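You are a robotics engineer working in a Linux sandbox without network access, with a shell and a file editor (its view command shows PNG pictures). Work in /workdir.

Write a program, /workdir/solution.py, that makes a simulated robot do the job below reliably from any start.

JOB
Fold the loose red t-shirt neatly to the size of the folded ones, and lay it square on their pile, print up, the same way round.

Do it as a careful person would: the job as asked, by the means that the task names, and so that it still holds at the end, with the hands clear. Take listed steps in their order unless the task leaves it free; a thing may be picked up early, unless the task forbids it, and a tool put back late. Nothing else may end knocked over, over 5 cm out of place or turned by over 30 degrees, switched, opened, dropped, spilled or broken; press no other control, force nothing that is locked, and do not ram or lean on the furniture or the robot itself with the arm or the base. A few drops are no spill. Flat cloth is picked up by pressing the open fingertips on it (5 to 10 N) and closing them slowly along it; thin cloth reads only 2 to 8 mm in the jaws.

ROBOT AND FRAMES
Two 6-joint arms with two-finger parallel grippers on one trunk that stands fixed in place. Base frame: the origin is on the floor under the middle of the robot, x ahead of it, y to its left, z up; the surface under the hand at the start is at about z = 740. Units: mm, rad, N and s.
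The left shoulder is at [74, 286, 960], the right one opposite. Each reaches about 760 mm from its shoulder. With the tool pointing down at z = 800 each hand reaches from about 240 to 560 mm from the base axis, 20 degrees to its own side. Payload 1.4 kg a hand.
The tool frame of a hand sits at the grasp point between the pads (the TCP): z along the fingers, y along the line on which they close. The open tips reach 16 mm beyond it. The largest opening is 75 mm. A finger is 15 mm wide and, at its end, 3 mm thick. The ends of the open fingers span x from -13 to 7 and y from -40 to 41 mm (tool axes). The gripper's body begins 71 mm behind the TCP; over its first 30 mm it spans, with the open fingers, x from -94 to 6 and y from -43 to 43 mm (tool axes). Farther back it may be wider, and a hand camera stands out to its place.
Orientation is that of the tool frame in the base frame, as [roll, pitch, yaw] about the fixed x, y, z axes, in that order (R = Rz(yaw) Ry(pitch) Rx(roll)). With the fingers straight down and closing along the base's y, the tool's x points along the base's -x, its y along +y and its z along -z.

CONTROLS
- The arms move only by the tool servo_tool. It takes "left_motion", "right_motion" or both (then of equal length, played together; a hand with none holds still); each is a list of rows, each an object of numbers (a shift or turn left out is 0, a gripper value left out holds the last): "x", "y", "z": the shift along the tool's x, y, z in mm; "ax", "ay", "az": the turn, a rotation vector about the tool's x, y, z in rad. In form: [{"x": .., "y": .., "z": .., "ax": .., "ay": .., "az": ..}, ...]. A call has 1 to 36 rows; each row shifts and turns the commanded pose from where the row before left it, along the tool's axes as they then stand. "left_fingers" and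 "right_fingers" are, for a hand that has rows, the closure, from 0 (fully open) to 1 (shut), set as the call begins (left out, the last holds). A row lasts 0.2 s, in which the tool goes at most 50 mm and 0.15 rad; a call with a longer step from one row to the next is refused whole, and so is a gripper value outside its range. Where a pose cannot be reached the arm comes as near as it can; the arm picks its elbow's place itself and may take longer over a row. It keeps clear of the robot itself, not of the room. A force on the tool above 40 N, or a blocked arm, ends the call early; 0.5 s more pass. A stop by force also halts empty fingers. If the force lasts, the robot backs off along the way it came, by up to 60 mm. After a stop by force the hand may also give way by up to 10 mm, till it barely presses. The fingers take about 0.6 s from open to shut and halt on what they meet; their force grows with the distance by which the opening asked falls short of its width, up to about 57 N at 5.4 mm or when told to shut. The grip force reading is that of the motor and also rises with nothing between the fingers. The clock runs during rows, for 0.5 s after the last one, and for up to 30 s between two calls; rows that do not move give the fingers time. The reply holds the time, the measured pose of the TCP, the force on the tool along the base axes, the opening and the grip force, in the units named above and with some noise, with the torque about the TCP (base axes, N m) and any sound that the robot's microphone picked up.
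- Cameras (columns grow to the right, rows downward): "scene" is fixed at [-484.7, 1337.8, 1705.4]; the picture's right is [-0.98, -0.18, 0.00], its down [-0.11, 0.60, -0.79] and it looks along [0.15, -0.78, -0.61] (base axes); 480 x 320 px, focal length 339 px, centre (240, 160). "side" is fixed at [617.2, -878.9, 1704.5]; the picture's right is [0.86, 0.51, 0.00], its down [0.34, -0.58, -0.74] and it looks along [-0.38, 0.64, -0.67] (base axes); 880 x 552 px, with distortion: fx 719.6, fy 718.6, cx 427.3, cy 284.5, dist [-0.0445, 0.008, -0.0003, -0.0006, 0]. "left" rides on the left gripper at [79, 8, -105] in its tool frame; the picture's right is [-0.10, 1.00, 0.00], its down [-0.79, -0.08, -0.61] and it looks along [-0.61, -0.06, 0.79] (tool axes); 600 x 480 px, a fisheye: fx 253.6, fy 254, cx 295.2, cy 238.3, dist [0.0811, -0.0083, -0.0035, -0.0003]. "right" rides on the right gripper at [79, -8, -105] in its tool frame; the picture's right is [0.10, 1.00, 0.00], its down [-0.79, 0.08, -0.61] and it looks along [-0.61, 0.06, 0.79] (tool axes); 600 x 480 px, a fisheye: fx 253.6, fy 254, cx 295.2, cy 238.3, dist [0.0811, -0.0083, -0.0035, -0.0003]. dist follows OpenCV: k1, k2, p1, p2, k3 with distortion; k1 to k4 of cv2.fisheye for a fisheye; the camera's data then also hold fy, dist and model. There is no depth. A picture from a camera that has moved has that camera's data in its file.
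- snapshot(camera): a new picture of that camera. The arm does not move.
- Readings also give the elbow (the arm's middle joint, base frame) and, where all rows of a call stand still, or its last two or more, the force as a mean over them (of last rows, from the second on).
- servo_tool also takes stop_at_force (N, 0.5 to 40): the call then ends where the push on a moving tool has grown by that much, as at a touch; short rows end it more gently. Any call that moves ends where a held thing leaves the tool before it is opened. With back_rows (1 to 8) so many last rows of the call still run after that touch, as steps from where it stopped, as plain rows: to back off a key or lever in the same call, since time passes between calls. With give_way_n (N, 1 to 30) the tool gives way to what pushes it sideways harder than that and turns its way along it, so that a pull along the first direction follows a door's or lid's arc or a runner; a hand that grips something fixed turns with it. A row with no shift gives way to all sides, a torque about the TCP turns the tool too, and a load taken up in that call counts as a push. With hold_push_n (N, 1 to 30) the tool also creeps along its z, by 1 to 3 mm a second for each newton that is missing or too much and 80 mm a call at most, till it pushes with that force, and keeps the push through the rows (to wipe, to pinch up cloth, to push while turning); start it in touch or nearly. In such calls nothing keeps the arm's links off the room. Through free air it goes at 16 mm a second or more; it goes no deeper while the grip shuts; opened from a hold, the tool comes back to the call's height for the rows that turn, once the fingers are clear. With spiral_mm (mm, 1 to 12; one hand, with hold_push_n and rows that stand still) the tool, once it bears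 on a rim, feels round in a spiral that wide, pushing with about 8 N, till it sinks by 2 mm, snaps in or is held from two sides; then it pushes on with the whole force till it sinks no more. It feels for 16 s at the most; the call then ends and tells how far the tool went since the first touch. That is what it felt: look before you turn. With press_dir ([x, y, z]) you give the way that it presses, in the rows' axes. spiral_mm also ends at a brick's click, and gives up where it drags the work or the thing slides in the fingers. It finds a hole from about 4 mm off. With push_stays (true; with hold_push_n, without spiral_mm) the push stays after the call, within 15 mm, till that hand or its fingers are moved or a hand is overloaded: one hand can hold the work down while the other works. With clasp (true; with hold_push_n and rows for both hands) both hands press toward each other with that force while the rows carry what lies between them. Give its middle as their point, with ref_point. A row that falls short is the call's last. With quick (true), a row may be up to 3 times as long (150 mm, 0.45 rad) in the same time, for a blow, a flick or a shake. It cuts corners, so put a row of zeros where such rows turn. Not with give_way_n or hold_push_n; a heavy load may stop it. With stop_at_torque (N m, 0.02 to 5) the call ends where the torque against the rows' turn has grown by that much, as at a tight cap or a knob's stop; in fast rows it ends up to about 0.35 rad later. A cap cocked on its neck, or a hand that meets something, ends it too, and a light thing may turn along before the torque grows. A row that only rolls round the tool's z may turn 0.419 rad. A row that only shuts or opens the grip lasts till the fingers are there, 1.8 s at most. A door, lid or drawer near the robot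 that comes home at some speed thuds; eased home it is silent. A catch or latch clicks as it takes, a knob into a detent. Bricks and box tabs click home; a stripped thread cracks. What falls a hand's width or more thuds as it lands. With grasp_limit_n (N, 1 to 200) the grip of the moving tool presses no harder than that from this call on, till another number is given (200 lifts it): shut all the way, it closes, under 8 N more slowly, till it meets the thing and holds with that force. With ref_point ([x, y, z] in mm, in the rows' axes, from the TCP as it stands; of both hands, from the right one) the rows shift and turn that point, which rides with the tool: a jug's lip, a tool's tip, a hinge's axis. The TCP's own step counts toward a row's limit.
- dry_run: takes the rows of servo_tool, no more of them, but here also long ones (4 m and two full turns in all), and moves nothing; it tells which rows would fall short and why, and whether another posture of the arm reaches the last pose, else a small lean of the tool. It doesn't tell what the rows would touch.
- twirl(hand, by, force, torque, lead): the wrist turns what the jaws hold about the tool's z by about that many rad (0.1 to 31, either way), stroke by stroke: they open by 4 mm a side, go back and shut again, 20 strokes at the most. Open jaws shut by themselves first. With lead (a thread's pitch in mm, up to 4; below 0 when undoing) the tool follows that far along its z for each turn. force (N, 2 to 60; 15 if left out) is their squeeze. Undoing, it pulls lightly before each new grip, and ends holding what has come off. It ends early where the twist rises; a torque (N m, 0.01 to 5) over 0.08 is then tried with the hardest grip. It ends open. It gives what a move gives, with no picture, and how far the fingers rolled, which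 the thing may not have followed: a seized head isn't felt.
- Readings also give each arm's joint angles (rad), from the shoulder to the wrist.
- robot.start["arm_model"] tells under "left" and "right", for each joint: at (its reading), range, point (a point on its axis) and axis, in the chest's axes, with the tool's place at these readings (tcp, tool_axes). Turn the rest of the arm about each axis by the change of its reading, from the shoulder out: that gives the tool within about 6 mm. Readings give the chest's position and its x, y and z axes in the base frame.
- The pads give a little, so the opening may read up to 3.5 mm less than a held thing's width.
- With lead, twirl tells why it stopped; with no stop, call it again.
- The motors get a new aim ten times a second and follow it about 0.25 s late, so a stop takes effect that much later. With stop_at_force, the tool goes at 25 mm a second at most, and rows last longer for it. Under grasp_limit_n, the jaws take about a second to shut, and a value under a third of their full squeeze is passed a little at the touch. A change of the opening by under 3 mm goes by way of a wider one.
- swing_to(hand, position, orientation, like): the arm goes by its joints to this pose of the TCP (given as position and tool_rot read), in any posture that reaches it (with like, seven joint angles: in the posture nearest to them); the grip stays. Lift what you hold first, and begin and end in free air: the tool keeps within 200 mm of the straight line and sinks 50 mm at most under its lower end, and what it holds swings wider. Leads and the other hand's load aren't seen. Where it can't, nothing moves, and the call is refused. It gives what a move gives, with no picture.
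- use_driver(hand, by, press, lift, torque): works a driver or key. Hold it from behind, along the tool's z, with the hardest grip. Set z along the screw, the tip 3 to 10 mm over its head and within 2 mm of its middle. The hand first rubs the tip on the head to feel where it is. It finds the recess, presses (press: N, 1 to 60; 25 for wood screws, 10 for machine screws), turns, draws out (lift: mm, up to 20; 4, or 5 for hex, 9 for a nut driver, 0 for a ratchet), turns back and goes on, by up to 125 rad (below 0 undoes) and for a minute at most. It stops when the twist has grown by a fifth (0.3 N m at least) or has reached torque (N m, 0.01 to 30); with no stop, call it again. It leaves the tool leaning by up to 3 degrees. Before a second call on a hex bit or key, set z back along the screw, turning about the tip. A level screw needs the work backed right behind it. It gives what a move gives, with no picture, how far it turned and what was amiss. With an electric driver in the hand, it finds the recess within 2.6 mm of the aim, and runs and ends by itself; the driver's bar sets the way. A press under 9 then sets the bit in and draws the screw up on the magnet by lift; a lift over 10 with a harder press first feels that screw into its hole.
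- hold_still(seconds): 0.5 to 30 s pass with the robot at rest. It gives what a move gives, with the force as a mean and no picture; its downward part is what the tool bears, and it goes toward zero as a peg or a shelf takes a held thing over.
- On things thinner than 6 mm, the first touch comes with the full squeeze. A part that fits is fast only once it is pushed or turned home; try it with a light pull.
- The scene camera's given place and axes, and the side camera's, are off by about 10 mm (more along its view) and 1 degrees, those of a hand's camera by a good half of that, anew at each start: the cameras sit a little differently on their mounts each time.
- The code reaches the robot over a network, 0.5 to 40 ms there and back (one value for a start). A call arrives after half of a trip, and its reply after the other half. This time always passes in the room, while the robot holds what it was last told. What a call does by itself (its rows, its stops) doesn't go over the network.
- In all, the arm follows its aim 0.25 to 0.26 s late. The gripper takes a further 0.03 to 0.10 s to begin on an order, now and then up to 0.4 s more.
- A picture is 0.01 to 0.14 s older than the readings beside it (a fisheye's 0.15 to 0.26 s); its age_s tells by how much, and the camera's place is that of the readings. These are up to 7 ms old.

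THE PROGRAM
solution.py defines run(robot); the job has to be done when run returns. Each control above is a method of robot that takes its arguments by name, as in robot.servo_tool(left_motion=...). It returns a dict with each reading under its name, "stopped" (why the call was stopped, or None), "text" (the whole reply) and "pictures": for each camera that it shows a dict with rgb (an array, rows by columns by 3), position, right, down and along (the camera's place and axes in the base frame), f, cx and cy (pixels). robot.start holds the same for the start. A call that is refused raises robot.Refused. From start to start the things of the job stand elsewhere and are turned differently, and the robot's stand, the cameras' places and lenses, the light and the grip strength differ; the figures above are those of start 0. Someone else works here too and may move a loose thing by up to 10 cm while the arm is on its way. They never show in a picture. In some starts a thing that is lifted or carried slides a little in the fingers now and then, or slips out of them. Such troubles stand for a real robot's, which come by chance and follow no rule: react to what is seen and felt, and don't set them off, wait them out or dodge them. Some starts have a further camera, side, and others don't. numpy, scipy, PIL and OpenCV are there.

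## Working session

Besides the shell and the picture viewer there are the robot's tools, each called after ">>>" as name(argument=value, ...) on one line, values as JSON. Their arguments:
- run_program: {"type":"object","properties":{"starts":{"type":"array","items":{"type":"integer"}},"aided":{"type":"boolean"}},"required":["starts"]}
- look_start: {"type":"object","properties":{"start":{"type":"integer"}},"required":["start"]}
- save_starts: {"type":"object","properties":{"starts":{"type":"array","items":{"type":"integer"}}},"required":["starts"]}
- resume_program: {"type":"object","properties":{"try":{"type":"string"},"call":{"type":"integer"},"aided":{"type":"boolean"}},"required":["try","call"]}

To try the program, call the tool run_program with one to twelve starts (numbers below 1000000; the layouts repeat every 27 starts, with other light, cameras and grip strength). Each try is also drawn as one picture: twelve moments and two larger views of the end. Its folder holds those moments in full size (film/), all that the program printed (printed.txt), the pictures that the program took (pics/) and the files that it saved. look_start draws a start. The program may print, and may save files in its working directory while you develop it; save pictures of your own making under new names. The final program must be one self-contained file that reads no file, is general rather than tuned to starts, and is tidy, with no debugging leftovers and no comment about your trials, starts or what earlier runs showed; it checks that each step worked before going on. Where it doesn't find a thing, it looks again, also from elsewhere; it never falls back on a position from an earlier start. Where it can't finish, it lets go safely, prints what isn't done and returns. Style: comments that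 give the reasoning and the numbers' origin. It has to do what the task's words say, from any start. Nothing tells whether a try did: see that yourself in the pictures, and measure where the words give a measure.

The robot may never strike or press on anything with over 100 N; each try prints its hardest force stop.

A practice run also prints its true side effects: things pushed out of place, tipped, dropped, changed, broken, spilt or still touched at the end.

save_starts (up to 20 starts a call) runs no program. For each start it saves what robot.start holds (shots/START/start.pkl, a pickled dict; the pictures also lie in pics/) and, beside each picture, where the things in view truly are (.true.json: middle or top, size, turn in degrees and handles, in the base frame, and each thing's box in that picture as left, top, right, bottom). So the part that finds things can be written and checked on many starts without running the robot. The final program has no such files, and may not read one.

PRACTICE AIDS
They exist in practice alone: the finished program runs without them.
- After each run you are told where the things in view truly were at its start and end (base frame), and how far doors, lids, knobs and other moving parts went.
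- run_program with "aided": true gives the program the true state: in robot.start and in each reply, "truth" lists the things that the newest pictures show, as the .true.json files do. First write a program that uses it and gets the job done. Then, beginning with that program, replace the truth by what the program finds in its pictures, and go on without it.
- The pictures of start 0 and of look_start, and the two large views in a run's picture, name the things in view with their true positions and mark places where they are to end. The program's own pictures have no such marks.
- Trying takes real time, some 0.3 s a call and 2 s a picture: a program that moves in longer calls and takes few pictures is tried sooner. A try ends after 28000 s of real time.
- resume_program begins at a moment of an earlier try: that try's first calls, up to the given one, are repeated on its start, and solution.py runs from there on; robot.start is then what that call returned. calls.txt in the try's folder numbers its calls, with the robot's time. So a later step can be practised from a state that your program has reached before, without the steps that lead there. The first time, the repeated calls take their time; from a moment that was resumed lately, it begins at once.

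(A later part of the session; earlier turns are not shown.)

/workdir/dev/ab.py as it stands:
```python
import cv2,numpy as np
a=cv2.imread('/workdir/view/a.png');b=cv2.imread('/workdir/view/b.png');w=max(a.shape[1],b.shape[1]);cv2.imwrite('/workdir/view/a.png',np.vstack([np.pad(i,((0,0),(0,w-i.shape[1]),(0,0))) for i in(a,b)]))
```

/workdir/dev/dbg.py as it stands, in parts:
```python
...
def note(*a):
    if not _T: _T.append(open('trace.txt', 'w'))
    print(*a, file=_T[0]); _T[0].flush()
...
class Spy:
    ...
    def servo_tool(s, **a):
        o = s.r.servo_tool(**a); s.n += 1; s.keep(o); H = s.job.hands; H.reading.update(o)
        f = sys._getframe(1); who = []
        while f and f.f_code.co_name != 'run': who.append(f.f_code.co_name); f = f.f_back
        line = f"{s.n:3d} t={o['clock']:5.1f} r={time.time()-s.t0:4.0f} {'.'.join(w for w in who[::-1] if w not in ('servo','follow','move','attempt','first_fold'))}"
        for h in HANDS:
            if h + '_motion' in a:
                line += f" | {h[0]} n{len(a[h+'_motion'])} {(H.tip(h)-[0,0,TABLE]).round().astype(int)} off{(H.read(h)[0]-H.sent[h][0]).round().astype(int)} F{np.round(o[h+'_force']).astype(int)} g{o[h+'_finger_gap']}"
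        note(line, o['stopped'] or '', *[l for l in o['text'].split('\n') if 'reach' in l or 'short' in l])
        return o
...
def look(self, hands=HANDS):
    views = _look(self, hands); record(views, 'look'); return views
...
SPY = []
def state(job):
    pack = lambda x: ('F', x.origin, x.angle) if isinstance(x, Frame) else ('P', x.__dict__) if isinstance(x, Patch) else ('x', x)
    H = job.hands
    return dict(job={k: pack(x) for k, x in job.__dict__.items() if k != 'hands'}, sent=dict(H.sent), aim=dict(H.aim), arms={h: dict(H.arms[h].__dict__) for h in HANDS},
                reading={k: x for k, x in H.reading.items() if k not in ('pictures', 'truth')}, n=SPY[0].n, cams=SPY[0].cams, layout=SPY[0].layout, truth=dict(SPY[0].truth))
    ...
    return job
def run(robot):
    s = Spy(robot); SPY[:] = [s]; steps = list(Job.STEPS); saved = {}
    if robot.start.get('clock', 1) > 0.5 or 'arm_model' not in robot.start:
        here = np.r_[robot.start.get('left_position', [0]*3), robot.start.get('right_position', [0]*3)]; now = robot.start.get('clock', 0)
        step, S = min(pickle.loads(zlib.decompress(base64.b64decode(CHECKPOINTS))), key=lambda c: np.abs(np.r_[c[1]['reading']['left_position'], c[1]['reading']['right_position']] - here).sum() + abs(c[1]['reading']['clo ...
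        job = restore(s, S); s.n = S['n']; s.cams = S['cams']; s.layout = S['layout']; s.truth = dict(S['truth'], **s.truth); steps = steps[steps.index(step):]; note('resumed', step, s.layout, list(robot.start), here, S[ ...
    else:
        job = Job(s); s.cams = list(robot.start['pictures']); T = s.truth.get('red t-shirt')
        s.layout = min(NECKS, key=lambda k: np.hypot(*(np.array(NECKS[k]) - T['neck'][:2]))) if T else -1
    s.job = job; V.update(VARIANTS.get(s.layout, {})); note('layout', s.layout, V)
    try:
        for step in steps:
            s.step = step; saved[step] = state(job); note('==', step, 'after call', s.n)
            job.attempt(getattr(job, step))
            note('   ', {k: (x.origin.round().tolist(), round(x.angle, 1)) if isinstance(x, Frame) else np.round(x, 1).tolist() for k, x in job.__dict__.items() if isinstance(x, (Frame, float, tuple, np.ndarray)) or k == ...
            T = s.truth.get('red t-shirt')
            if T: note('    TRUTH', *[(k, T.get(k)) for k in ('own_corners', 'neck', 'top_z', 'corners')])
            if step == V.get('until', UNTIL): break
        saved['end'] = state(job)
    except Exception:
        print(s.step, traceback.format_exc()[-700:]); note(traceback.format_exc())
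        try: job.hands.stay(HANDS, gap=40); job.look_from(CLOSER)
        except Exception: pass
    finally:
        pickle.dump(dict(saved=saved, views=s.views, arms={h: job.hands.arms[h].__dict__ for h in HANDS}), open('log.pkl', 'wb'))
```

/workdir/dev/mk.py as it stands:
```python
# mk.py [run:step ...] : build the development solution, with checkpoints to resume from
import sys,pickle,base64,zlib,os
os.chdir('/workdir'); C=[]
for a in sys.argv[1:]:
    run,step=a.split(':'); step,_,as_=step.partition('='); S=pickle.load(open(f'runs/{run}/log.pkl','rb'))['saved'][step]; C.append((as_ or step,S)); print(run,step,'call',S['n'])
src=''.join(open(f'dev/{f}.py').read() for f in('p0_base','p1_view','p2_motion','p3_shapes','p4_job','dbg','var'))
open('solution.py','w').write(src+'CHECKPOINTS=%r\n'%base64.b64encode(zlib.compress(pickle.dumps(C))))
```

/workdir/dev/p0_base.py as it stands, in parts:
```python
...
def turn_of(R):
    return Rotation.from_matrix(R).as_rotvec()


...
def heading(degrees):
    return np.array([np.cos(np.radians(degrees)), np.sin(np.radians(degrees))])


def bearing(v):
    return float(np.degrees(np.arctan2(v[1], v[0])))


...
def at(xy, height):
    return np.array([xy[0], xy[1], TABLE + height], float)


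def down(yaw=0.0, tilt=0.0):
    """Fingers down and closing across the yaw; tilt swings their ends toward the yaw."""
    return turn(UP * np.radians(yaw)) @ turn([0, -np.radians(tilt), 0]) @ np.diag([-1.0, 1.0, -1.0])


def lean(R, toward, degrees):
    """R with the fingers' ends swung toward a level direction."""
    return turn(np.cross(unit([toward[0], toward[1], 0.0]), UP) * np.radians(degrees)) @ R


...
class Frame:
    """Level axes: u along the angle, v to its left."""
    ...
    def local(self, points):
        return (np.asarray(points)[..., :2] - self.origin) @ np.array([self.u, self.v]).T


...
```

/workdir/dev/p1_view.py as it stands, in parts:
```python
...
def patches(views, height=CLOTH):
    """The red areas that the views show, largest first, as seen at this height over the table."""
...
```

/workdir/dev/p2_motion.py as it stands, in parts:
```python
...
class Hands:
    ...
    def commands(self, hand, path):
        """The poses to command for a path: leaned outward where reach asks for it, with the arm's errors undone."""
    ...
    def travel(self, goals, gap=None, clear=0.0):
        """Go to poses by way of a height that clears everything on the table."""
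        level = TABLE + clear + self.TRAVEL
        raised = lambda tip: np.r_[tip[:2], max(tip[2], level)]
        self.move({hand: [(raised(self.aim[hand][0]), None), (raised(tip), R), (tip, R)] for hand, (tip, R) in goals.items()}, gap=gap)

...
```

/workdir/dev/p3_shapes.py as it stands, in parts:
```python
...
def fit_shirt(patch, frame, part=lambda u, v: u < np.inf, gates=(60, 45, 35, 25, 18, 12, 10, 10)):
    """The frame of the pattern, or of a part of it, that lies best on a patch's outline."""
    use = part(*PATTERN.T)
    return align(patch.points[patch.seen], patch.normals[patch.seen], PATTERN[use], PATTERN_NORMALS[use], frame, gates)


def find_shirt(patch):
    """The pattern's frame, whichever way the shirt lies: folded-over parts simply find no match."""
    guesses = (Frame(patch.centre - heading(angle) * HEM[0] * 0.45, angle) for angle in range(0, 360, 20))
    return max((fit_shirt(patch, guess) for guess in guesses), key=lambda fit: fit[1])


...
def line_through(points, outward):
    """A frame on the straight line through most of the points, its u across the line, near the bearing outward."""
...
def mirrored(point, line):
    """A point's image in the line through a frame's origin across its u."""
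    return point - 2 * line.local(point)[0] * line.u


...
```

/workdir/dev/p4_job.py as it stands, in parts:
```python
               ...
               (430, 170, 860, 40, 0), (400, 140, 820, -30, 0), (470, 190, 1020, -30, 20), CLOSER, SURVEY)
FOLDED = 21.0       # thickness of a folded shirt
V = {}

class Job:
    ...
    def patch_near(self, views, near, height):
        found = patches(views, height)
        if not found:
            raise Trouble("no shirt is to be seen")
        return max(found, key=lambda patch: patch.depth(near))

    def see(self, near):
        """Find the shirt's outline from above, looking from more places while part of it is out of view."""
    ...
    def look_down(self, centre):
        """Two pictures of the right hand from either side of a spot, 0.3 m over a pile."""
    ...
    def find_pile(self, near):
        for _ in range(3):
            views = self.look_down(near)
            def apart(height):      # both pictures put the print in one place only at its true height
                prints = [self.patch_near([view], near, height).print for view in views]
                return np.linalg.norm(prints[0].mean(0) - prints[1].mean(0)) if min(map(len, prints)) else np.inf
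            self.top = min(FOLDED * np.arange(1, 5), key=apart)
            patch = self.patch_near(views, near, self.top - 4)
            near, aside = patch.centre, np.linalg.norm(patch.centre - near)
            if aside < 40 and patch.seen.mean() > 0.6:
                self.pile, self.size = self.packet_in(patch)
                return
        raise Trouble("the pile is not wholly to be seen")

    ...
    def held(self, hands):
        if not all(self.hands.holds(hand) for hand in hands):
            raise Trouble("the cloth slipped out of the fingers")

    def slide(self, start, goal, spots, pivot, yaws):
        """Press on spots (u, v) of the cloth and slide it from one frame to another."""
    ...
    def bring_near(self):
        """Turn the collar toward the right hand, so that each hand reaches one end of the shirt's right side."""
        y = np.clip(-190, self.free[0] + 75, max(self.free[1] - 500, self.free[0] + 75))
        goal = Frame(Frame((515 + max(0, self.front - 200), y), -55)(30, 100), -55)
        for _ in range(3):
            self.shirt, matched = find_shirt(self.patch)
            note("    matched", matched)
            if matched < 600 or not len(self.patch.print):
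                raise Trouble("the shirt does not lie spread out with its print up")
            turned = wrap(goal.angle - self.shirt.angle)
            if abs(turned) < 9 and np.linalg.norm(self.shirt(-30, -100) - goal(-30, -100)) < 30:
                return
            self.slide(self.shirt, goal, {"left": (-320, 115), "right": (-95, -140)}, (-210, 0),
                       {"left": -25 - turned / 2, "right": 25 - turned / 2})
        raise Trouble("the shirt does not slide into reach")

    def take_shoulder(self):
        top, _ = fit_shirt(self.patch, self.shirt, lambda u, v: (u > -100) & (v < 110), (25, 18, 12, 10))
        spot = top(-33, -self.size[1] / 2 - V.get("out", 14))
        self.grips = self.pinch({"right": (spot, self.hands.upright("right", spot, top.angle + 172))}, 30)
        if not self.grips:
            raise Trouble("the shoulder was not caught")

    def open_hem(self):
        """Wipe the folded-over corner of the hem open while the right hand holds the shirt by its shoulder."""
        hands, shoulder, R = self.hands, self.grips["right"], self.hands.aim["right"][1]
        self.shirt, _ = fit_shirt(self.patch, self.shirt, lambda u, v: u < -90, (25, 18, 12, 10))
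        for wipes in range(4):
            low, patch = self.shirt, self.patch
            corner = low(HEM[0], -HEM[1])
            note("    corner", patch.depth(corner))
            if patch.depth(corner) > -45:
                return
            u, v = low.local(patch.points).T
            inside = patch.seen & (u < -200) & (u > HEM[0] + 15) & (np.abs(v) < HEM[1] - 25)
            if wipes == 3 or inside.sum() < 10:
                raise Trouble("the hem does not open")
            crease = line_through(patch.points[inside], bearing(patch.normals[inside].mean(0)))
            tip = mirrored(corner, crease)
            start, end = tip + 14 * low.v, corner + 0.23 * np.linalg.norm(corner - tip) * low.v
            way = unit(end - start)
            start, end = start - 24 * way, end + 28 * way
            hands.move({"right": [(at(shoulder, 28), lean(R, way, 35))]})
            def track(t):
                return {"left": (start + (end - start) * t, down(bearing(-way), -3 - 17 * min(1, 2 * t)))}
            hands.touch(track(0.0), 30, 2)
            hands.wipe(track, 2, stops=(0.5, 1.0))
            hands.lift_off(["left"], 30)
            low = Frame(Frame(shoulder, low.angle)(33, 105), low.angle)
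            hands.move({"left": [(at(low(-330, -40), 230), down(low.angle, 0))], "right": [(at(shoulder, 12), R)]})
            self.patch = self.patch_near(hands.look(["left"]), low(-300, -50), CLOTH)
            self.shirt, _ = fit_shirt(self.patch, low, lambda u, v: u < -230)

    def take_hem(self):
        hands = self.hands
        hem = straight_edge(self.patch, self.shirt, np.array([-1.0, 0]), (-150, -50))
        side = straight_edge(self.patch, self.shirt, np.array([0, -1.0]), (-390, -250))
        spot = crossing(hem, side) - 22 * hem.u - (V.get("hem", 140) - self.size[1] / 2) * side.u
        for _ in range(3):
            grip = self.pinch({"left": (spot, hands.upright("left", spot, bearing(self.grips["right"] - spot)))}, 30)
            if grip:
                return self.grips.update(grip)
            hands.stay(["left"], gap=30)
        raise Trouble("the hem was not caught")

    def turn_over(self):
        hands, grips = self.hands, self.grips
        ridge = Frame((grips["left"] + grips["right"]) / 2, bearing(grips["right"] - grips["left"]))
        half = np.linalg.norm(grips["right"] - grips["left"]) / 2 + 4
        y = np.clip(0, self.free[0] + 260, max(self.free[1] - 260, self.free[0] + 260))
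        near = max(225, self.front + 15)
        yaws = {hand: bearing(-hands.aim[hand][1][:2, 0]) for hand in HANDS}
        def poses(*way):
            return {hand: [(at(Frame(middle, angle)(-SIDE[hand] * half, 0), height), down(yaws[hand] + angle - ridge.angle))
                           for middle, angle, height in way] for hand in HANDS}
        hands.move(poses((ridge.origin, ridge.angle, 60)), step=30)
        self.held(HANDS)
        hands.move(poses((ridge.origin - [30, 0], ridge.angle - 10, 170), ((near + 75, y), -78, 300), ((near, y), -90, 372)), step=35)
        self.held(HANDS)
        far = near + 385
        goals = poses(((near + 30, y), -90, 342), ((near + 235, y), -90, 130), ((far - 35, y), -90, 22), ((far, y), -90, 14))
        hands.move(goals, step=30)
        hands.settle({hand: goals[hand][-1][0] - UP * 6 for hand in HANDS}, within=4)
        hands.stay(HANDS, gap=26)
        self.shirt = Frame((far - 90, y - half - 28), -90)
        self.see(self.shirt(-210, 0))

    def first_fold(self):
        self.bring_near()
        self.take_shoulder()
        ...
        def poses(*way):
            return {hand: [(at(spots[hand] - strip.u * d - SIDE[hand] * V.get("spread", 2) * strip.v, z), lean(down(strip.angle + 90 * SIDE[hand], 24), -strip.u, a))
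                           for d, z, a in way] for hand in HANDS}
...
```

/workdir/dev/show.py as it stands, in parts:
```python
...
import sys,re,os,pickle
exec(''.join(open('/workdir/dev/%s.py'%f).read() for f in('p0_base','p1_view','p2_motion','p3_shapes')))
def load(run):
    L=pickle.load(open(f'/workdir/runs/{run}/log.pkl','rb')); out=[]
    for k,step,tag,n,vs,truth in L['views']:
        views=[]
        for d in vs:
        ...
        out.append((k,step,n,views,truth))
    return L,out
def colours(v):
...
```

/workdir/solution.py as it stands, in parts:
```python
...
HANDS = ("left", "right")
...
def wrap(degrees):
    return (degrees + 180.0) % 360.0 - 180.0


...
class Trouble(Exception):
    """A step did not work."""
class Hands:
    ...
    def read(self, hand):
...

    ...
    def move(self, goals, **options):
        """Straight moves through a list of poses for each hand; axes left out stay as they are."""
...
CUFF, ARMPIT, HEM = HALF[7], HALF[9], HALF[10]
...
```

View /workdir/view/a.png

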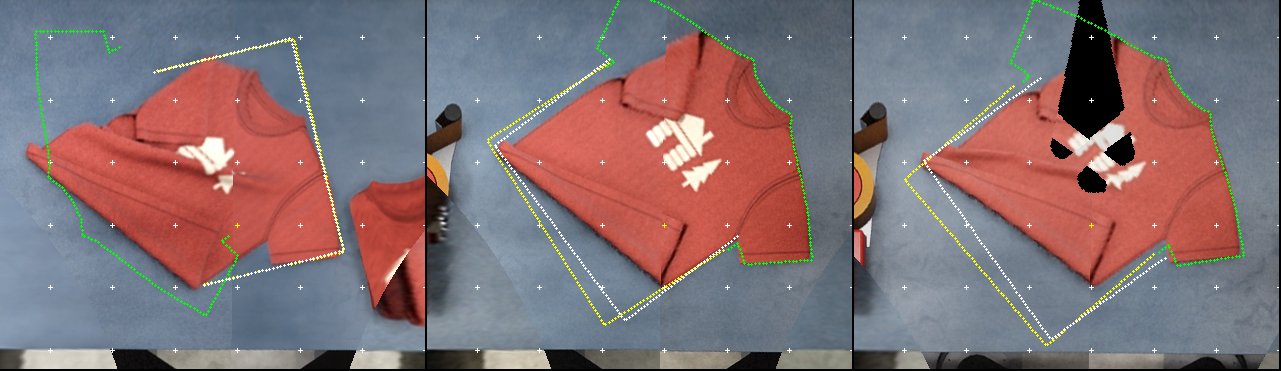

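```bash
cd /workdir; cat > dev/tlow.py <<'E'
import sys; sys.path.insert(0,'/workdir/dev')
from show import *
np.set_printoptions(suppress=True,precision=1,linewidth=200)
for a in sys.argv[1:]:
    run,k=a.split(':'); L,looks=load(run); l=next(l for l in looks if l[0]==int(k)); views=[colours(v) for v in l[3]]; T=l[4]['red t-shirt']
    p=patches(views)[0]; f,m=find_shirt(p)
    if 'survey' not in l[1]: f=Frame(T['neck'][:2],-55)
    f,m=fit_shirt(p,f,lambda u,v:(v<60)&(u>-300),(40,30,20,14,10,10))
    u,v=f.local(p.points).T; n=p.normals@f.v
    R=[np.median(v[(abs(u-x)<8)&(n<-.8)&(v>-200)]) if ((abs(u-x)<8)&(n<-.8)&(v>-200)).any() else np.nan for x in (-190,-220,-250,-280)]
    Lf=[np.median(v[(abs(u-x)<8)&(n>.8)]) if ((abs(u-x)<8)&(n>.8)).any() else np.nan for x in (-220,-260,-300,-340,-380,-410)]
    inside=p.seen&(u<-200)&(u>-405)&(v>-150)&(v<60)
    crease=line_through(p.points[inside],bearing(p.normals[inside].mean(0)))
    tip=f.local(np.array(T['own_corners'][1][:2])); hidden=f.local(mirrored(np.array(T['own_corners'][1][:2]),crease))
    print(a,m,'ang %.1f'%f.angle,'neck',f.local(np.array(T['neck'][:2])),'R',np.array(R),'L',np.array(Lf),'Lhem',f.local(np.array(T['own_corners'][0][:2])),'tip',tip,'hidden',hidden,'print',f.local(p.print.mean(0)),len(p.print))
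E
python3 dev/tlow.py 022_start37:10 022_start48:10 022_start50:10 011_start0:9 011_start7:9 011_start0:10 011_start7:10 011_start10:10 022_start37:18 022_start48:14 022_start50:18 2>&1 | grep -v Warn
```

```text
  print(a,m,'ang %.1f'%f.angle,'neck',f.local(np.array(T['neck'][:2])),'R',np.array(R),'L',np.array(Lf),'Lhem',f.local(np.array(T['own_corners'][0][:2])),'tip',tip,'hidden',hidden,'print',f.local(p.print.mean(0)),len(p.print))
  ret = um.true_divide(
022_start37:10 624.0 ang 4.0 neck [-0.4  0.4] R [-172.4 -172.7 -173.5 -174.2] L [158.9 161.7 162.3 162.8 161.7 164.7] Lhem [-398.6  166.9] tip [-217.7 -109.5] hidden [-420.3 -173.3] print [-154.1   -2.3] 1749
022_start48:10 624.0 ang 353.7 neck [-2.5  4.2] R [-172.5 -173.2 -173.5 -174.1] L [158.5 162.1 162.  160.8 151.9 179.3] Lhem [-399.9  169.9] tip [-218.6 -107. ] hidden [-420.1 -170.7] print [-153.6   -2. ] 1724
022_start50:10 615.0 ang -7.7 neck [4.5 0.2] R [-172.5 -173.1 -173.4 -174. ] L [158.  159.4 160.  159.5 160.5   nan] Lhem [-391.1  171.6] tip [-213. -107.] hidden [-417.1 -169.3] print [-150.3   -4.1] 1772
011_start0:9 552.0 ang 12.4 neck [-5.6  4.2] R [-168.6 -169.6 -171.  -172.1] L [156.6 162.2 159.9 156.9 157.2 165.7] Lhem [-403.7  168.2] tip [-220.5 -107.4] hidden [-420.5 -171.6] print [-154.8   -4. ] 1944
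011_start7:9 621.0 ang -16.6 neck [-0.1  2.2] R [-172.1 -172.5 -173.2 -174.2] L [157.2 160.5 161.1 159.3 159.3 165.3] Lhem [-396.9  170.8] tip [-217.8 -107.6] hidden [-418.7 -172.1] print [-153.5   -3.9] 1794
011_start0:10 627.0 ang -55.9 neck [-6.6 -2.7] R [-172.1 -172.5 -173.3 -174.2] L [158.5 162.1 155.8 154.4 151.9 165.3] Lhem [-404.   161.4] tip [-218.8 -112.6] hidden [-420.2 -177. ] print [-153.6  -17.6] 1114
011_start7:10 621.0 ang -55.6 neck [-6.  1.] R [-173.  -173.6 -173.8 -174.4] L [159.7 159.1 157.4 156.6 155.5 167.7] Lhem [-399.8  169.2] tip [-220.7 -108.8] hidden [-423.8 -170.7] print [nan nan] 0
011_start10:10 477.0 ang -53.6 neck [-5.4  0.8] R [  -4.1   -8.4 -170.3 -170. ] L [ 26.8 148.9 145.1 142.6 154.8 163.4] Lhem [-397.1  163.8] tip [-209.3 -107.4] hidden [-421.1 -170.5] print [nan nan] 0
022_start37:18 630.0 ang -56.8 neck [ 0.  -1.2] R [-172.4 -173.2 -174.  -174.8] L [161.  157.4 155.4 153.9 154.8 165.7] Lhem [-398.2  162.7] tip [-214.5 -111.7] hidden [-422.  -179.6] print [-155.4   -2.5] 1725
022_start48:14 282.0 ang -53.0 neck [-15.   -3.5] R [-176.  -174.9 -174.1 -172.4] L [122.9 127.7 156.2 158.  173.8   nan] Lhem [-372.6  173.4] tip [-206.9 -111.8] hidden [-410.  -164.6] print [-152.5  -22.3] 1350
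022_start50:18 549.0 ang -56.7 neck [-4.  -1.5] R [-173.3 -173.5 -173.6 -173.4] L [154.1 154.3 153.  153.8 152.6   nan] Lhem [-398.8  167.9] tip [-216.8 -107. ] hidden [-413.9 -168.7] print [-155.5   -7. ] 1651
```

```bash
cd /workdir; python3 - <<'E'
import re
p='/workdir/dev/p4_job.py'; s=open(p).read()
s=s.replace('''FOLDED = 21.0       # thickness of a folded shirt
''','''PILE = 42.0         # height of the pile: two folded shirts of 21 mm
''')
a=s.index("            views = self.look_down(near)\n"); b=s.index("            near, aside = patch.centre")
s=s[:a]+"            patch = self.patch_near(self.look_down(near), near, PILE - 4)\n"+s[b:]
s=s.replace("self.top","PILE")
a=s.index("        for _ in range(3):\n            self.shirt, matched = find_shirt"); b=s.index("    def take_shoulder")
s=s[:a]+'''        self.shirt, matched = find_shirt(self.patch)
        note("    matched", matched)
        if matched < 480 or not len(self.patch.print):
            raise Trouble("the shirt does not lie spread out with its print up")
        for _ in range(3):
            self.shirt, matched = fit_shirt(self.patch, self.shirt, lambda u, v: (u > -300) & (v < 60), (40, 30, 20, 14, 10, 10))
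            note("    matched right", matched)
            if matched < 250:
                raise Trouble("the shirt is crumpled")
            turned = wrap(goal.angle - self.shirt.angle)
            if abs(turned) < 9 and np.linalg.norm(self.shirt(-30, -100) - goal(-30, -100)) < 30:
                return
            self.slide(self.shirt, goal, V.get("near", {"left": (-275, 122), "right": (-80, -135)}), (-210, 0),
                       {"left": -25 - turned / 2, "right": 25 - turned / 2})
            self.shirt = goal
        raise Trouble("the shirt does not slide into reach")

'''+s[b:]
s=s.replace('''        self.shirt, _ = fit_shirt(self.patch, self.shirt, lambda u, v: u < -90, (25, 18, 12, 10))
        for wipes''','''        for wipes''')
s=s.replace('''            inside = patch.seen & (u < -200) & (u > HEM[0] + 15) & (np.abs(v) < HEM[1] - 25)''','''            inside = patch.seen & (u < -200) & (u > HEM[0] + 15) & (v > 25 - HEM[1]) & (v < 60)''')
s=s.replace('''bearing(self.grips["right"] - spot)))}, 30)''','''bearing(self.grips["right"] - spot)))}, V.get("g2", 44), V.get("f2", 6))''')
s=s.replace('(V.get("hem", 140) - self.size[1] / 2)','(V.get("hem", 150) - self.size[1] / 2)')
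s=s.replace('''        self.held(HANDS)
        hands.move(poses((ridge.origin - [30, 0]''','''        self.held(HANDS)
        hands.look(["left"])
        hands.move(poses((ridge.origin - [30, 0]''')
s=s.replace('''        self.see(self.shirt(-210, 0))

    def first_fold''','''        self.see(self.shirt(-210, 0))
        note("    laid", fit_shirt(self.patch, self.shirt, lambda u, v: v < 80)[1], "half", half)

    def first_fold''')
open(p,'w').write(s)
p='/workdir/dev/dbg.py'; s=open(p).read()
s=s.replace("def run(robot):\n    s = Spy(robot); SPY[:] = [s]; steps = list(Job.STEPS); saved = {}",
'''SUB = ['bring_near', 'take_shoulder', 'open_hem', 'take_hem', 'turn_over']; saved = {}
def wrap_sub(name):
    f = getattr(Job, name)
    def wrapped(self):
        saved[name] = state(self); note('  --', name, 'after call', SPY[0].n); return f(self)
    wrapped.__name__ = name; setattr(Job, name, wrapped)
for _n in SUB: wrap_sub(_n)
def run(robot):
    s = Spy(robot); SPY[:] = [s]; steps = list(Job.STEPS)''')
s=s.replace("steps = steps[steps.index(step):];","steps = SUB[SUB.index(step):] + steps[2:] if step in SUB else steps[steps.index(step):];")
s=s.replace("if step == V.get('until', UNTIL): break","if step.replace('turn_over', 'first_fold') == V.get('until', UNTIL): break")
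s=s.replace("('servo','follow','move','attempt','first_fold')","('servo','follow','move','attempt','first_fold','wrapped')")
open(p,'w').write(s)
E
cat > dev/var.py <<'E'
PEEK = True; UNTIL = 'first_fold'
VARIANTS = {22: dict(g2=52), 9: dict(g2=38)}
E
python3 dev/mk.py; python3 -c "import ast;ast.parse(open('/workdir/solution.py').read())"
```

```text
(no output)
```

>>> run_program(starts=[21,22,9], aided=true)

```text
start 21: the program ran to its end; ended at 78 s after 78 calls; force stops 0; side effects: none; picture: runs/023_start21/film.png
truly, at the start (base frame, mm): red t-shirt middle [408.0, 71.0, 744.0], its own corners (two of the hem, then the upper outer ends) [[224.0, 270.0, 755.0], [374.0, -25.0, 749.0], [494.0, -183.0, 743.0], [478.0, 109.0, 749.0]], the middle of its top edge [601.0, 62.0, 742.0], 82% lying open; folded red t-shirt middle [362.0, -294.0, 771.0], turned -78.0 degrees; folded red t-shirt middle [373.0, -282.0, 750.0], turned -81.0 degrees; red tape gun middle [405.0, 535.0, 769.0], turned 0.0 degrees
truly, at the end (base frame, mm): red t-shirt middle [492.0, 64.0, 745.0], its own corners (two of the hem, then the upper outer ends) [[519.0, 335.0, 755.0], [405.0, 26.0, 751.0], [380.0, -167.0, 741.0], [559.0, 38.0, 748.0]], the middle of its top edge [599.0, -87.0, 742.0], 77% lying open; folded red t-shirt middle [362.0, -294.0, 771.0], turned -78.0 degrees; folded red t-shirt middle [373.0, -282.0, 750.0], turned -81.0 degrees; red tape gun middle [405.0, 535.0, 769.0], turned 0.0 degrees
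first_fold a move was cut short: out of reach
first_fold ~^^
  File "solution.py", line 857, in let_go
    hands.move({hand: [(np.r_[hands.aim[hand][0][:2], max(hands.aim[hand][0][2], TABLE + 130)], None)] for hand in HANDS})
    ~~~~~~~~~~^^^^^^^^^^^^^^^^^^^^^^^^^^^^^^^^^^^^^^^^^^^^^^^^^^^^^^^^^^^^^^^^^^^^^^^^^^^^^^^^^^^^^^^^^^^^^^^^^^^^^^^^^^^^
  File "solution.py", line 535, in move
    self.follow(paths, **options)
    ~~~~~~~~~~~^^^^^^^^^^^^^^^^^^
  File "solution.py", line 522, in follow
    self.servo(rows, gap, options)
    ~~~~~~~~~~^^^^^^^^^^^^^^^^^^^^
  File "solution.py", line 489, in servo
    raise Trouble("a move was cut short: %s" % (self.reading["stopped"] or "out of reach"))
<run_path>.Trouble: a move was cut short: out of reach

start 22: the program ran to its end; ended at 100 s after 88 calls; force stops 0; side effects: none; picture: runs/023_start22/film.png
truly, at the start (base frame, mm): red t-shirt middle [411.0, 95.0, 744.0], its own corners (two of the hem, then the upper outer ends) [[239.0, 305.0, 756.0], [372.0, 2.0, 749.0], [482.0, -163.0, 743.0], [483.0, 129.0, 749.0]], the middle of its top edge [603.0, 76.0, 742.0], 82% lying open; folded red t-shirt middle [425.0, -365.0, 771.0], turned -74.0 degrees; folded red t-shirt middle [435.0, -353.0, 750.0], turned -77.0 degrees; red tape gun middle [406.0, 485.0, 769.0], turned 0.0 degrees
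truly, at the end (base frame, mm): red t-shirt middle [504.0, 0.0, 745.0], its own corners (two of the hem, then the upper outer ends) [[387.0, 239.0, 742.0], [574.0, 215.0, 748.0], [476.0, -125.0, 750.0], [291.0, -95.0, 741.0]], the middle of its top edge [523.0, -198.0, 742.0], 76% lying open; folded red t-shirt middle [425.0, -365.0, 771.0], turned -74.0 degrees; folded red t-shirt middle [435.0, -353.0, 750.0], turned -77.0 degrees; red tape gun middle [406.0, 485.0, 769.0], turned 0.0 degrees
truly, parts that move: brown carton right bottom flap turns from 90 (shut) to 0 (open) degrees: -0 at the start, -0 to -0 on the way, -0 at the end; brown carton right wall turns from 90 (shut) to 0 (open) degrees: 2 at the start, 2 to 2 on the way, 2 at the end

start 9: the program ran to its end; ended at 102 s after 90 calls; force stops 0; side effects: none; picture: runs/023_start9/film.png
truly, at the start (base frame, mm): red t-shirt middle [398.0, 57.0, 744.0], its own corners (two of the hem, then the upper outer ends) [[195.0, 236.0, 756.0], [374.0, -41.0, 749.0], [510.0, -187.0, 743.0], [464.0, 102.0, 749.0]], the middle of its top edge [592.0, 68.0, 742.0], 82% lying open; red tape gun middle [356.0, 435.0, 769.0], turned 0.0 degrees; folded red t-shirt middle [426.0, -397.0, 771.0], turned -85.0 degrees; folded red t-shirt middle [439.0, -389.0, 750.0], turned -88.0 degrees
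truly, at the end (base frame, mm): red t-shirt middle [506.0, 6.0, 745.0], its own corners (two of the hem, then the upper outer ends) [[405.0, 254.0, 742.0], [555.0, 204.0, 746.0], [470.0, -135.0, 749.0], [289.0, -77.0, 742.0]], the middle of its top edge [523.0, -191.0, 742.0], 74% lying open; folded red t-shirt middle [426.0, -397.0, 771.0], turned -85.0 degrees; folded red t-shirt middle [439.0, -389.0, 750.0], turned -88.0 degrees; red tape gun middle [356.0, 435.0, 769.0], turned 0.0 degrees
truly, parts that move: brown carton right wall turns from 90 (shut) to 0 (open) degrees: 2 at the start, 2 to 2 on the way, 2 at the end; brown carton right bottom flap turns from 90 (shut) to 0 (open) degrees: -0 at the start, -0 to -0 on the way, -0 at the end
```

```bash
cd /workdir; for r in 023_start22 023_start9; do echo $r; grep -E "matched|corner -|laid|take_hem.*(stay|lift)|turn_over \||take_shoulder.*lift|TROUBLE" runs/$r/trace.txt | cut -c1-170; done; echo; tail -32 runs/023_start21/trace.txt | grep -v "^ *File\|^    [a-z~]" | cut -c1-330 | head -20; BOX=150,740,-300,380 python3 dev/show.py a 3 1.6 'first_fold (14|15|.*last)$' 023_start21 023_start22 023_start9
```

```text
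023_start22
    matched 726.0
    matched right 630.0
    matched right 627.0
 56 t= 60.4 r= 212 take_shoulder.pinch.pinch.lift_off | r n1 [ 510 -176    5] off[  5  -3 -10] F[-1  0  0] g3.4 
    corner -102.81117934388843
    corner -3.694615943109374
 71 t= 81.3 r= 379 take_hem.pinch.pinch.touch.stay.stay | l n8 [281 121   0] off[  7   0 -10] F[0 0 8] g52.1 
 73 t= 85.1 r= 410 take_hem.pinch.pinch.stay.stay | l n1 [280 119   0] off[ 7 -1 -9] F[0 1 7] g3.9 
 74 t= 86.0 r= 418 take_hem.pinch.pinch.lift_off | l n1 [278 122   9] off[ 4  1 -3] F[ 2 -1 -1] g3.9 
 75 t= 86.9 r= 426 turn_over | l n2 [276 125  56] off[-1  1 -4] F[-1  1 -1] g3.9 | r n2 [ 507 -174   46] off[ -6   3 -14] F[0 1 0] g3.4 
 77 t= 90.4 r= 462 turn_over | l n13 [226 196 368] off[ 1 -4 -4] F[ 1  0 -1] g3.9 | r n13 [ 224 -176  367] off[-1  6 -5] F[ 0 -1 -1] g3.4 
 78 t= 94.8 r= 514 turn_over | l n19 [608 197  22] off[-1 -3  8] F[-3  0  0] g3.9 | r n19 [ 608 -175   21] off[-2  7  7] F[0 0 1] g3.4 
    laid 642.0 half 190.94578668613093
023_start9
    matched 720.0
    matched right 627.0
    matched right 624.0
 57 t= 62.0 r= 220 take_shoulder.pinch.pinch.lift_off | r n1 [ 508 -187    5] off[ 2 -4 -9] F[2 1 0] g3.5 
    corner -103.68767726828021
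    corner -26.693181427024072
 73 t= 83.5 r= 391 take_hem.pinch.pinch.touch.stay.stay | l n8 [311 106   1] off[ 8 -1 -9] F[1 1 6] g38.2 
 75 t= 86.7 r= 419 take_hem.pinch.pinch.stay.stay | l n1 [309 105   1] off[ 6 -2 -9] F[0 1 8] g3.7 
 76 t= 87.4 r= 425 take_hem.pinch.pinch.lift_off | l n1 [308 106   8] off[ 5  0 -4] F[ 2 -1 -1] g3.7 
 77 t= 88.3 r= 431 turn_over | l n2 [306 110  53] off[-2  1 -7] F[ 0  0 -1] g3.7 | r n2 [ 501 -186   49] off[ -9   2 -11] F[ 0  0 -1] g3.4 
 79 t= 92.1 r= 471 turn_over | l n13 [225 177 367] off[ 0 -3 -5] F[ 1  1 -2] g3.6 | r n13 [ 220 -175  367] off[-5  5 -5] F[1 0 0] g3.4 
 80 t= 96.5 r= 517 turn_over | l n19 [608 177  20] off[-2 -2  6] F[-4  0  0] g3.6 | r n19 [ 605 -174   22] off[-5  5  8] F[-4 -1  1] g3.4 
    laid 693.0 half 179.6822839433094

 58 t= 66.4 r= 263 open_hem.touch.settle | l n1 [424  24   5] off[ 8 -1  8] F[ 3 -2  1] g30.2 
 59 t= 67.1 r= 270 open_hem.touch.settle | l n1 [423  24  10] off[5 2 5] F[-2  1 -1] g30.2 
 60 t= 67.8 r= 275 open_hem.touch.settle | l n1 [430  19  25] off[10 -1 16] F[-1  0  0] g30.2 
 61 t= 69.4 r= 289 open_hem.touch.stay.stay | l n8 [430  18  15] off[ 9 -1  6] F[ 0 -1  0] g30.2  left hand out of reach, approached as far as the arm can: row 5 (row 5: the arm would meet the robot's body; short by 0.0 mm and 0.0 rad)
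    TROUBLE a move was cut short: out of reach
 62 t= 70.1 r= 294 let_go | r n1 [ 507 -115   29] off[-3  0  1] F[-2  1  0] g3.6 
 65 t= 71.6 r= 308 let_go.stay.stay | l n1 [430  18  15] off[0 0 0] F[1 0 0] g30.2 | r n1 [ 507 -115   29] off[-3  0  1] F[-2  0  0] g29.6 
 69 t= 73.0 r= 315 let_go | l n3 [423  23  33] off[ -6   4 -96] F[ 1 -1 -1] g30.2 | r n3 [ 505 -116   32] off[ -4   0 -98] F[-1  1 -2] g29.6  right hand out of reach, approached as far as the arm can: row 1 (row 1: the arm would meet the other arm; short by 26.0 mm and 0.017 rad)
Traceback (most recent call last):
<run_path>.Trouble: a move was cut short: out of reach

 72 t= 74.4 r= 320 stay.stay | l n1 [424  22  36] off[ 1 -1  4] F[ 1 -1 -2] g40.3 | r n1 [ 504 -116   30] off[-1  0 -2] F[ 0  1 -1] g39.7 
 76 t= 77.5 r= 329 look_from.travel | l n10 [379 219 303] off[-1 -1  3] F[ 1 -1  1] g40.3 | r n10 [ 381 -219  295] off[ 2  1 -5] F[-1  0 -1] g39.7 
```

View /workdir/view/a.png

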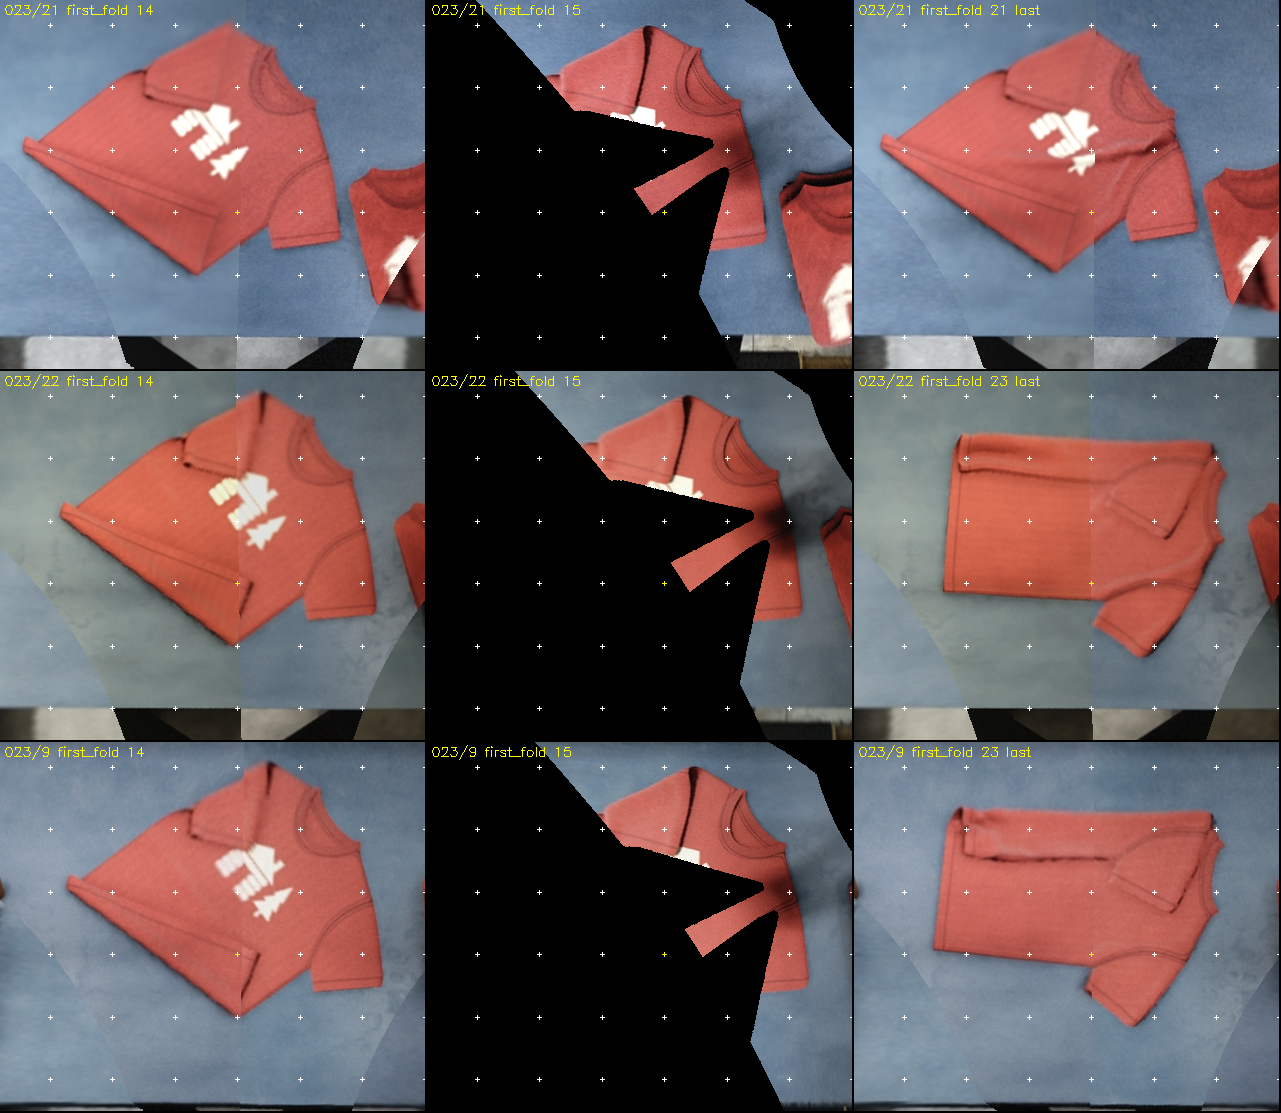

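```bash
cd /workdir; grep -E "^  --" runs/023_start21/trace.txt; cat > dev/var.py <<'E'
PEEK = False; UNTIL = 'open_hem'
VARIANTS = {}
def experiment(self):
    hands, shoulder, R = self.hands, self.grips["right"], self.hands.aim["right"][1]
    way = heading(self.shirt.angle + 180 - 4)
    for rl, rz in ((35, 28), (45, 40), (25, 20)):
        hands.move({"right": [(at(shoulder, rz), lean(R, way, rl))]})
        for tilt in (-3, 8, 16, 24):
            hands.travel({"left": (at(shoulder + 260 * way, 30), down(bearing(-way), tilt))})
            ds = np.arange(200, 60, -5); poses = hands.commands("left", [(at(shoulder + d * way, 0), down(bearing(-way), tilt)) for d in ds])
            rows = [dict(zip(("x", "y", "z", "ax", "ay", "az"), map(float, np.r_[a[1].T @ (b[0] - a[0]), turn_of(a[1].T @ b[1])]))) for a, b in zip(poses, poses[1:])]
            o = hands.robot.dry_run(left_motion=rows); t = o['text'] if isinstance(o, dict) else str(o)
            import re; m = re.search(r'rows? (\d+)', t)
            note('EXP', rl, tilt, ds[int(m.group(1)) - 1] if m else None, t[:260].replace('\n', ' '))
Job.open_hem = experiment
E
python3 dev/mk.py 023_start21:open_hem
```

```text
  -- bring_near after call 34
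  -- take_shoulder after call 47
  -- open_hem after call 55
023_start21 open_hem call 55
```

>>> resume_program(try="023_start21", call=55, aided=true)

```text
start 21: the program ran to its end; ended at 83 s after 27 calls; force stops 0; side effects: child tee is still touched; picture: runs/024_start21/film.png
truly, at the start (base frame, mm): red t-shirt middle [408.0, 71.0, 744.0], its own corners (two of the hem, then the upper outer ends) [[224.0, 270.0, 755.0], [374.0, -25.0, 749.0], [494.0, -183.0, 743.0], [478.0, 109.0, 749.0]], the middle of its top edge [601.0, 62.0, 742.0], 82% lying open; folded red t-shirt middle [362.0, -294.0, 771.0], turned -78.0 degrees; folded red t-shirt middle [373.0, -282.0, 750.0], turned -81.0 degrees; red tape gun middle [405.0, 535.0, 769.0], turned 0.0 degrees
truly, at the end (base frame, mm): red t-shirt middle [492.0, 61.0, 745.0], its own corners (two of the hem, then the upper outer ends) [[519.0, 332.0, 755.0], [407.0, 22.0, 750.0], [381.0, -172.0, 741.0], [557.0, 34.0, 748.0]], the middle of its top edge [596.0, -91.0, 742.0], 77% lying open; folded red t-shirt middle [373.0, -282.0, 750.0], turned -81.0 degrees; folded red t-shirt middle [362.0, -294.0, 771.0], turned -78.0 degrees; red tape gun middle [405.0, 535.0, 769.0], turned 0.0 degrees
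```

```bash
cd /workdir; r=$(ls runs | tail -1); grep EXP runs/$r/trace.txt | cut -c1-260; sed -n '/-- open_hem/,/ 61 t/p' runs/023_start21/trace.txt | cut -c1-170
```

```text
EXP 35 -3 165 left hand would fall short: row 8, 9, 10, 11, 12, 13, 14, 15, 16, 17, 18, 19, 20, 21, 22, 23, 24, 25, 26, 27, 28 (row 8: the arm would meet the other arm; short by 4.0 mm and 0.0 rad; no clear posture reaches the last pose from here; it does with
EXP 35 8 None every row is in reach
EXP 35 16 None every row is in reach
EXP 35 24 None every row is in reach
EXP 45 -3 160 left hand would fall short: row 9, 10, 11, 12, 13, 14, 15, 16, 17, 18, 19, 20, 21, 22, 23, 24, 25, 26, 27, 28 (row 9: the arm would meet the other arm; short by 6.0 mm and 0.0 rad; no clear posture reaches the last pose from here; it does with th
EXP 45 8 None every row is in reach
EXP 45 16 None every row is in reach
EXP 45 24 None every row is in reach
EXP 25 -3 180 left hand would fall short: row 5, 6, 7, 8, 9, 10, 11, 12, 13, 14, 15, 16, 17, 18, 19, 20, 21, 22, 23, 24, 25, 26, 27, 28 (row 5: the arm would meet the other arm; short by 4.0 mm and 0.0 rad; no clear posture reaches the last pose from here; it 
EXP 25 8 110 left hand would fall short: row 19, 20, 21, 22, 23, 24, 25, 26, 27, 28 (row 19: the arm would meet the other arm; short by 5.0 mm and 0.0 rad; no clear posture reaches the last pose from here; it does with the tool turned by [-0.07, -0.244, 0.035]
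EXP 25 16 80 left hand would fall short: row 25, 26, 27, 28 (row 25: the arm would meet the other arm; short by 8.0 mm and 0.0 rad; no clear posture reaches the last pose from here; it does with the tool turned by [-0.07, -0.244, 0.052] rad about the base axes
EXP 25 24 None every row is in reach
  -- open_hem after call 55
    corner -104.84983724624612
 56 t= 63.5 r= 242 open_hem | r n5 [ 507 -114   29] off[-3  0  2] F[-4  0  0] g3.6 
 57 t= 65.6 r= 258 open_hem.touch.travel | l n8 [436  17  38] off[10 -4 20] F[ 1 -1  0] g30.2 
 58 t= 66.4 r= 263 open_hem.touch.settle | l n1 [424  24   5] off[ 8 -1  8] F[ 3 -2  1] g30.2 
 59 t= 67.1 r= 270 open_hem.touch.settle | l n1 [423  24  10] off[5 2 5] F[-2  1 -1] g30.2 
 60 t= 67.8 r= 275 open_hem.touch.settle | l n1 [430  19  25] off[10 -1 16] F[-1  0  0] g30.2 
 61 t= 69.4 r= 289 open_hem.touch.stay.stay | l n8 [430  18  15] off[ 9 -1  6] F[ 0 -1  0] g30.2  left hand out of reach, approached as far as the arm can: row 5 (row 5: 
```

```bash
cd /workdir; BOX=170,600,-100,330 python3 dev/show.py a 4 1.4 'first_fold (17|18)$' 023_start22 023_start9; RAW=1 CROP=130,100,470,380 python3 dev/show.py b 4 1.1 'first_fold (19|20)$' 023_start22 023_start9; python3 dev/ab.py; grep -E "open_hem.(wipe|touch.stay)|drift left" runs/023_start9/trace.txt runs/023_start22/trace.txt | cut -c1-150
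```

```text
runs/023_start9/trace.txt:    drift left [320.8 190.2] [ 0.6 -1.8]
runs/023_start9/trace.txt: 63 t= 70.5 r= 282 open_hem.touch.stay.stay | l n8 [428 -48   6] off[ -1  -7 -12] F[ 0 -2  2] g30.2 
runs/023_start9/trace.txt: 64 t= 72.4 r= 304 open_hem.wipe | l n7 [366  16   5] off[ 25 -35 -14] F[ 4 -5  5] g30.2 
runs/023_start9/trace.txt: 65 t= 74.7 r= 326 open_hem.wipe | l n9 [226 168   3] off[  0  -7 -15] F[ 0  0 -1] g30.2 
runs/023_start9/trace.txt:    drift left [312.1 107.5] [-2.  -1.2]
runs/023_start22/trace.txt:    drift left [354.2 238.1] [ 0.9 -1.4]
runs/023_start22/trace.txt: 61 t= 67.9 r= 272 open_hem.touch.stay.stay | l n8 [425 -38   3] off[ 7 -1 -2] F[0 1 2] g30.2 
runs/023_start22/trace.txt: 62 t= 69.8 r= 291 open_hem.wipe | l n7 [361  28   3] off[ 28 -28  -3] F[ 5 -6  6] g30.2 
runs/023_start22/trace.txt: 63 t= 72.2 r= 312 open_hem.wipe | l n9 [227 171   2] off[ 5 -6 -4] F[ 0 -1 -1] g30.2 
runs/023_start22/trace.txt:    drift left [279.3 122.4] [ 0.4 -1.9]
```

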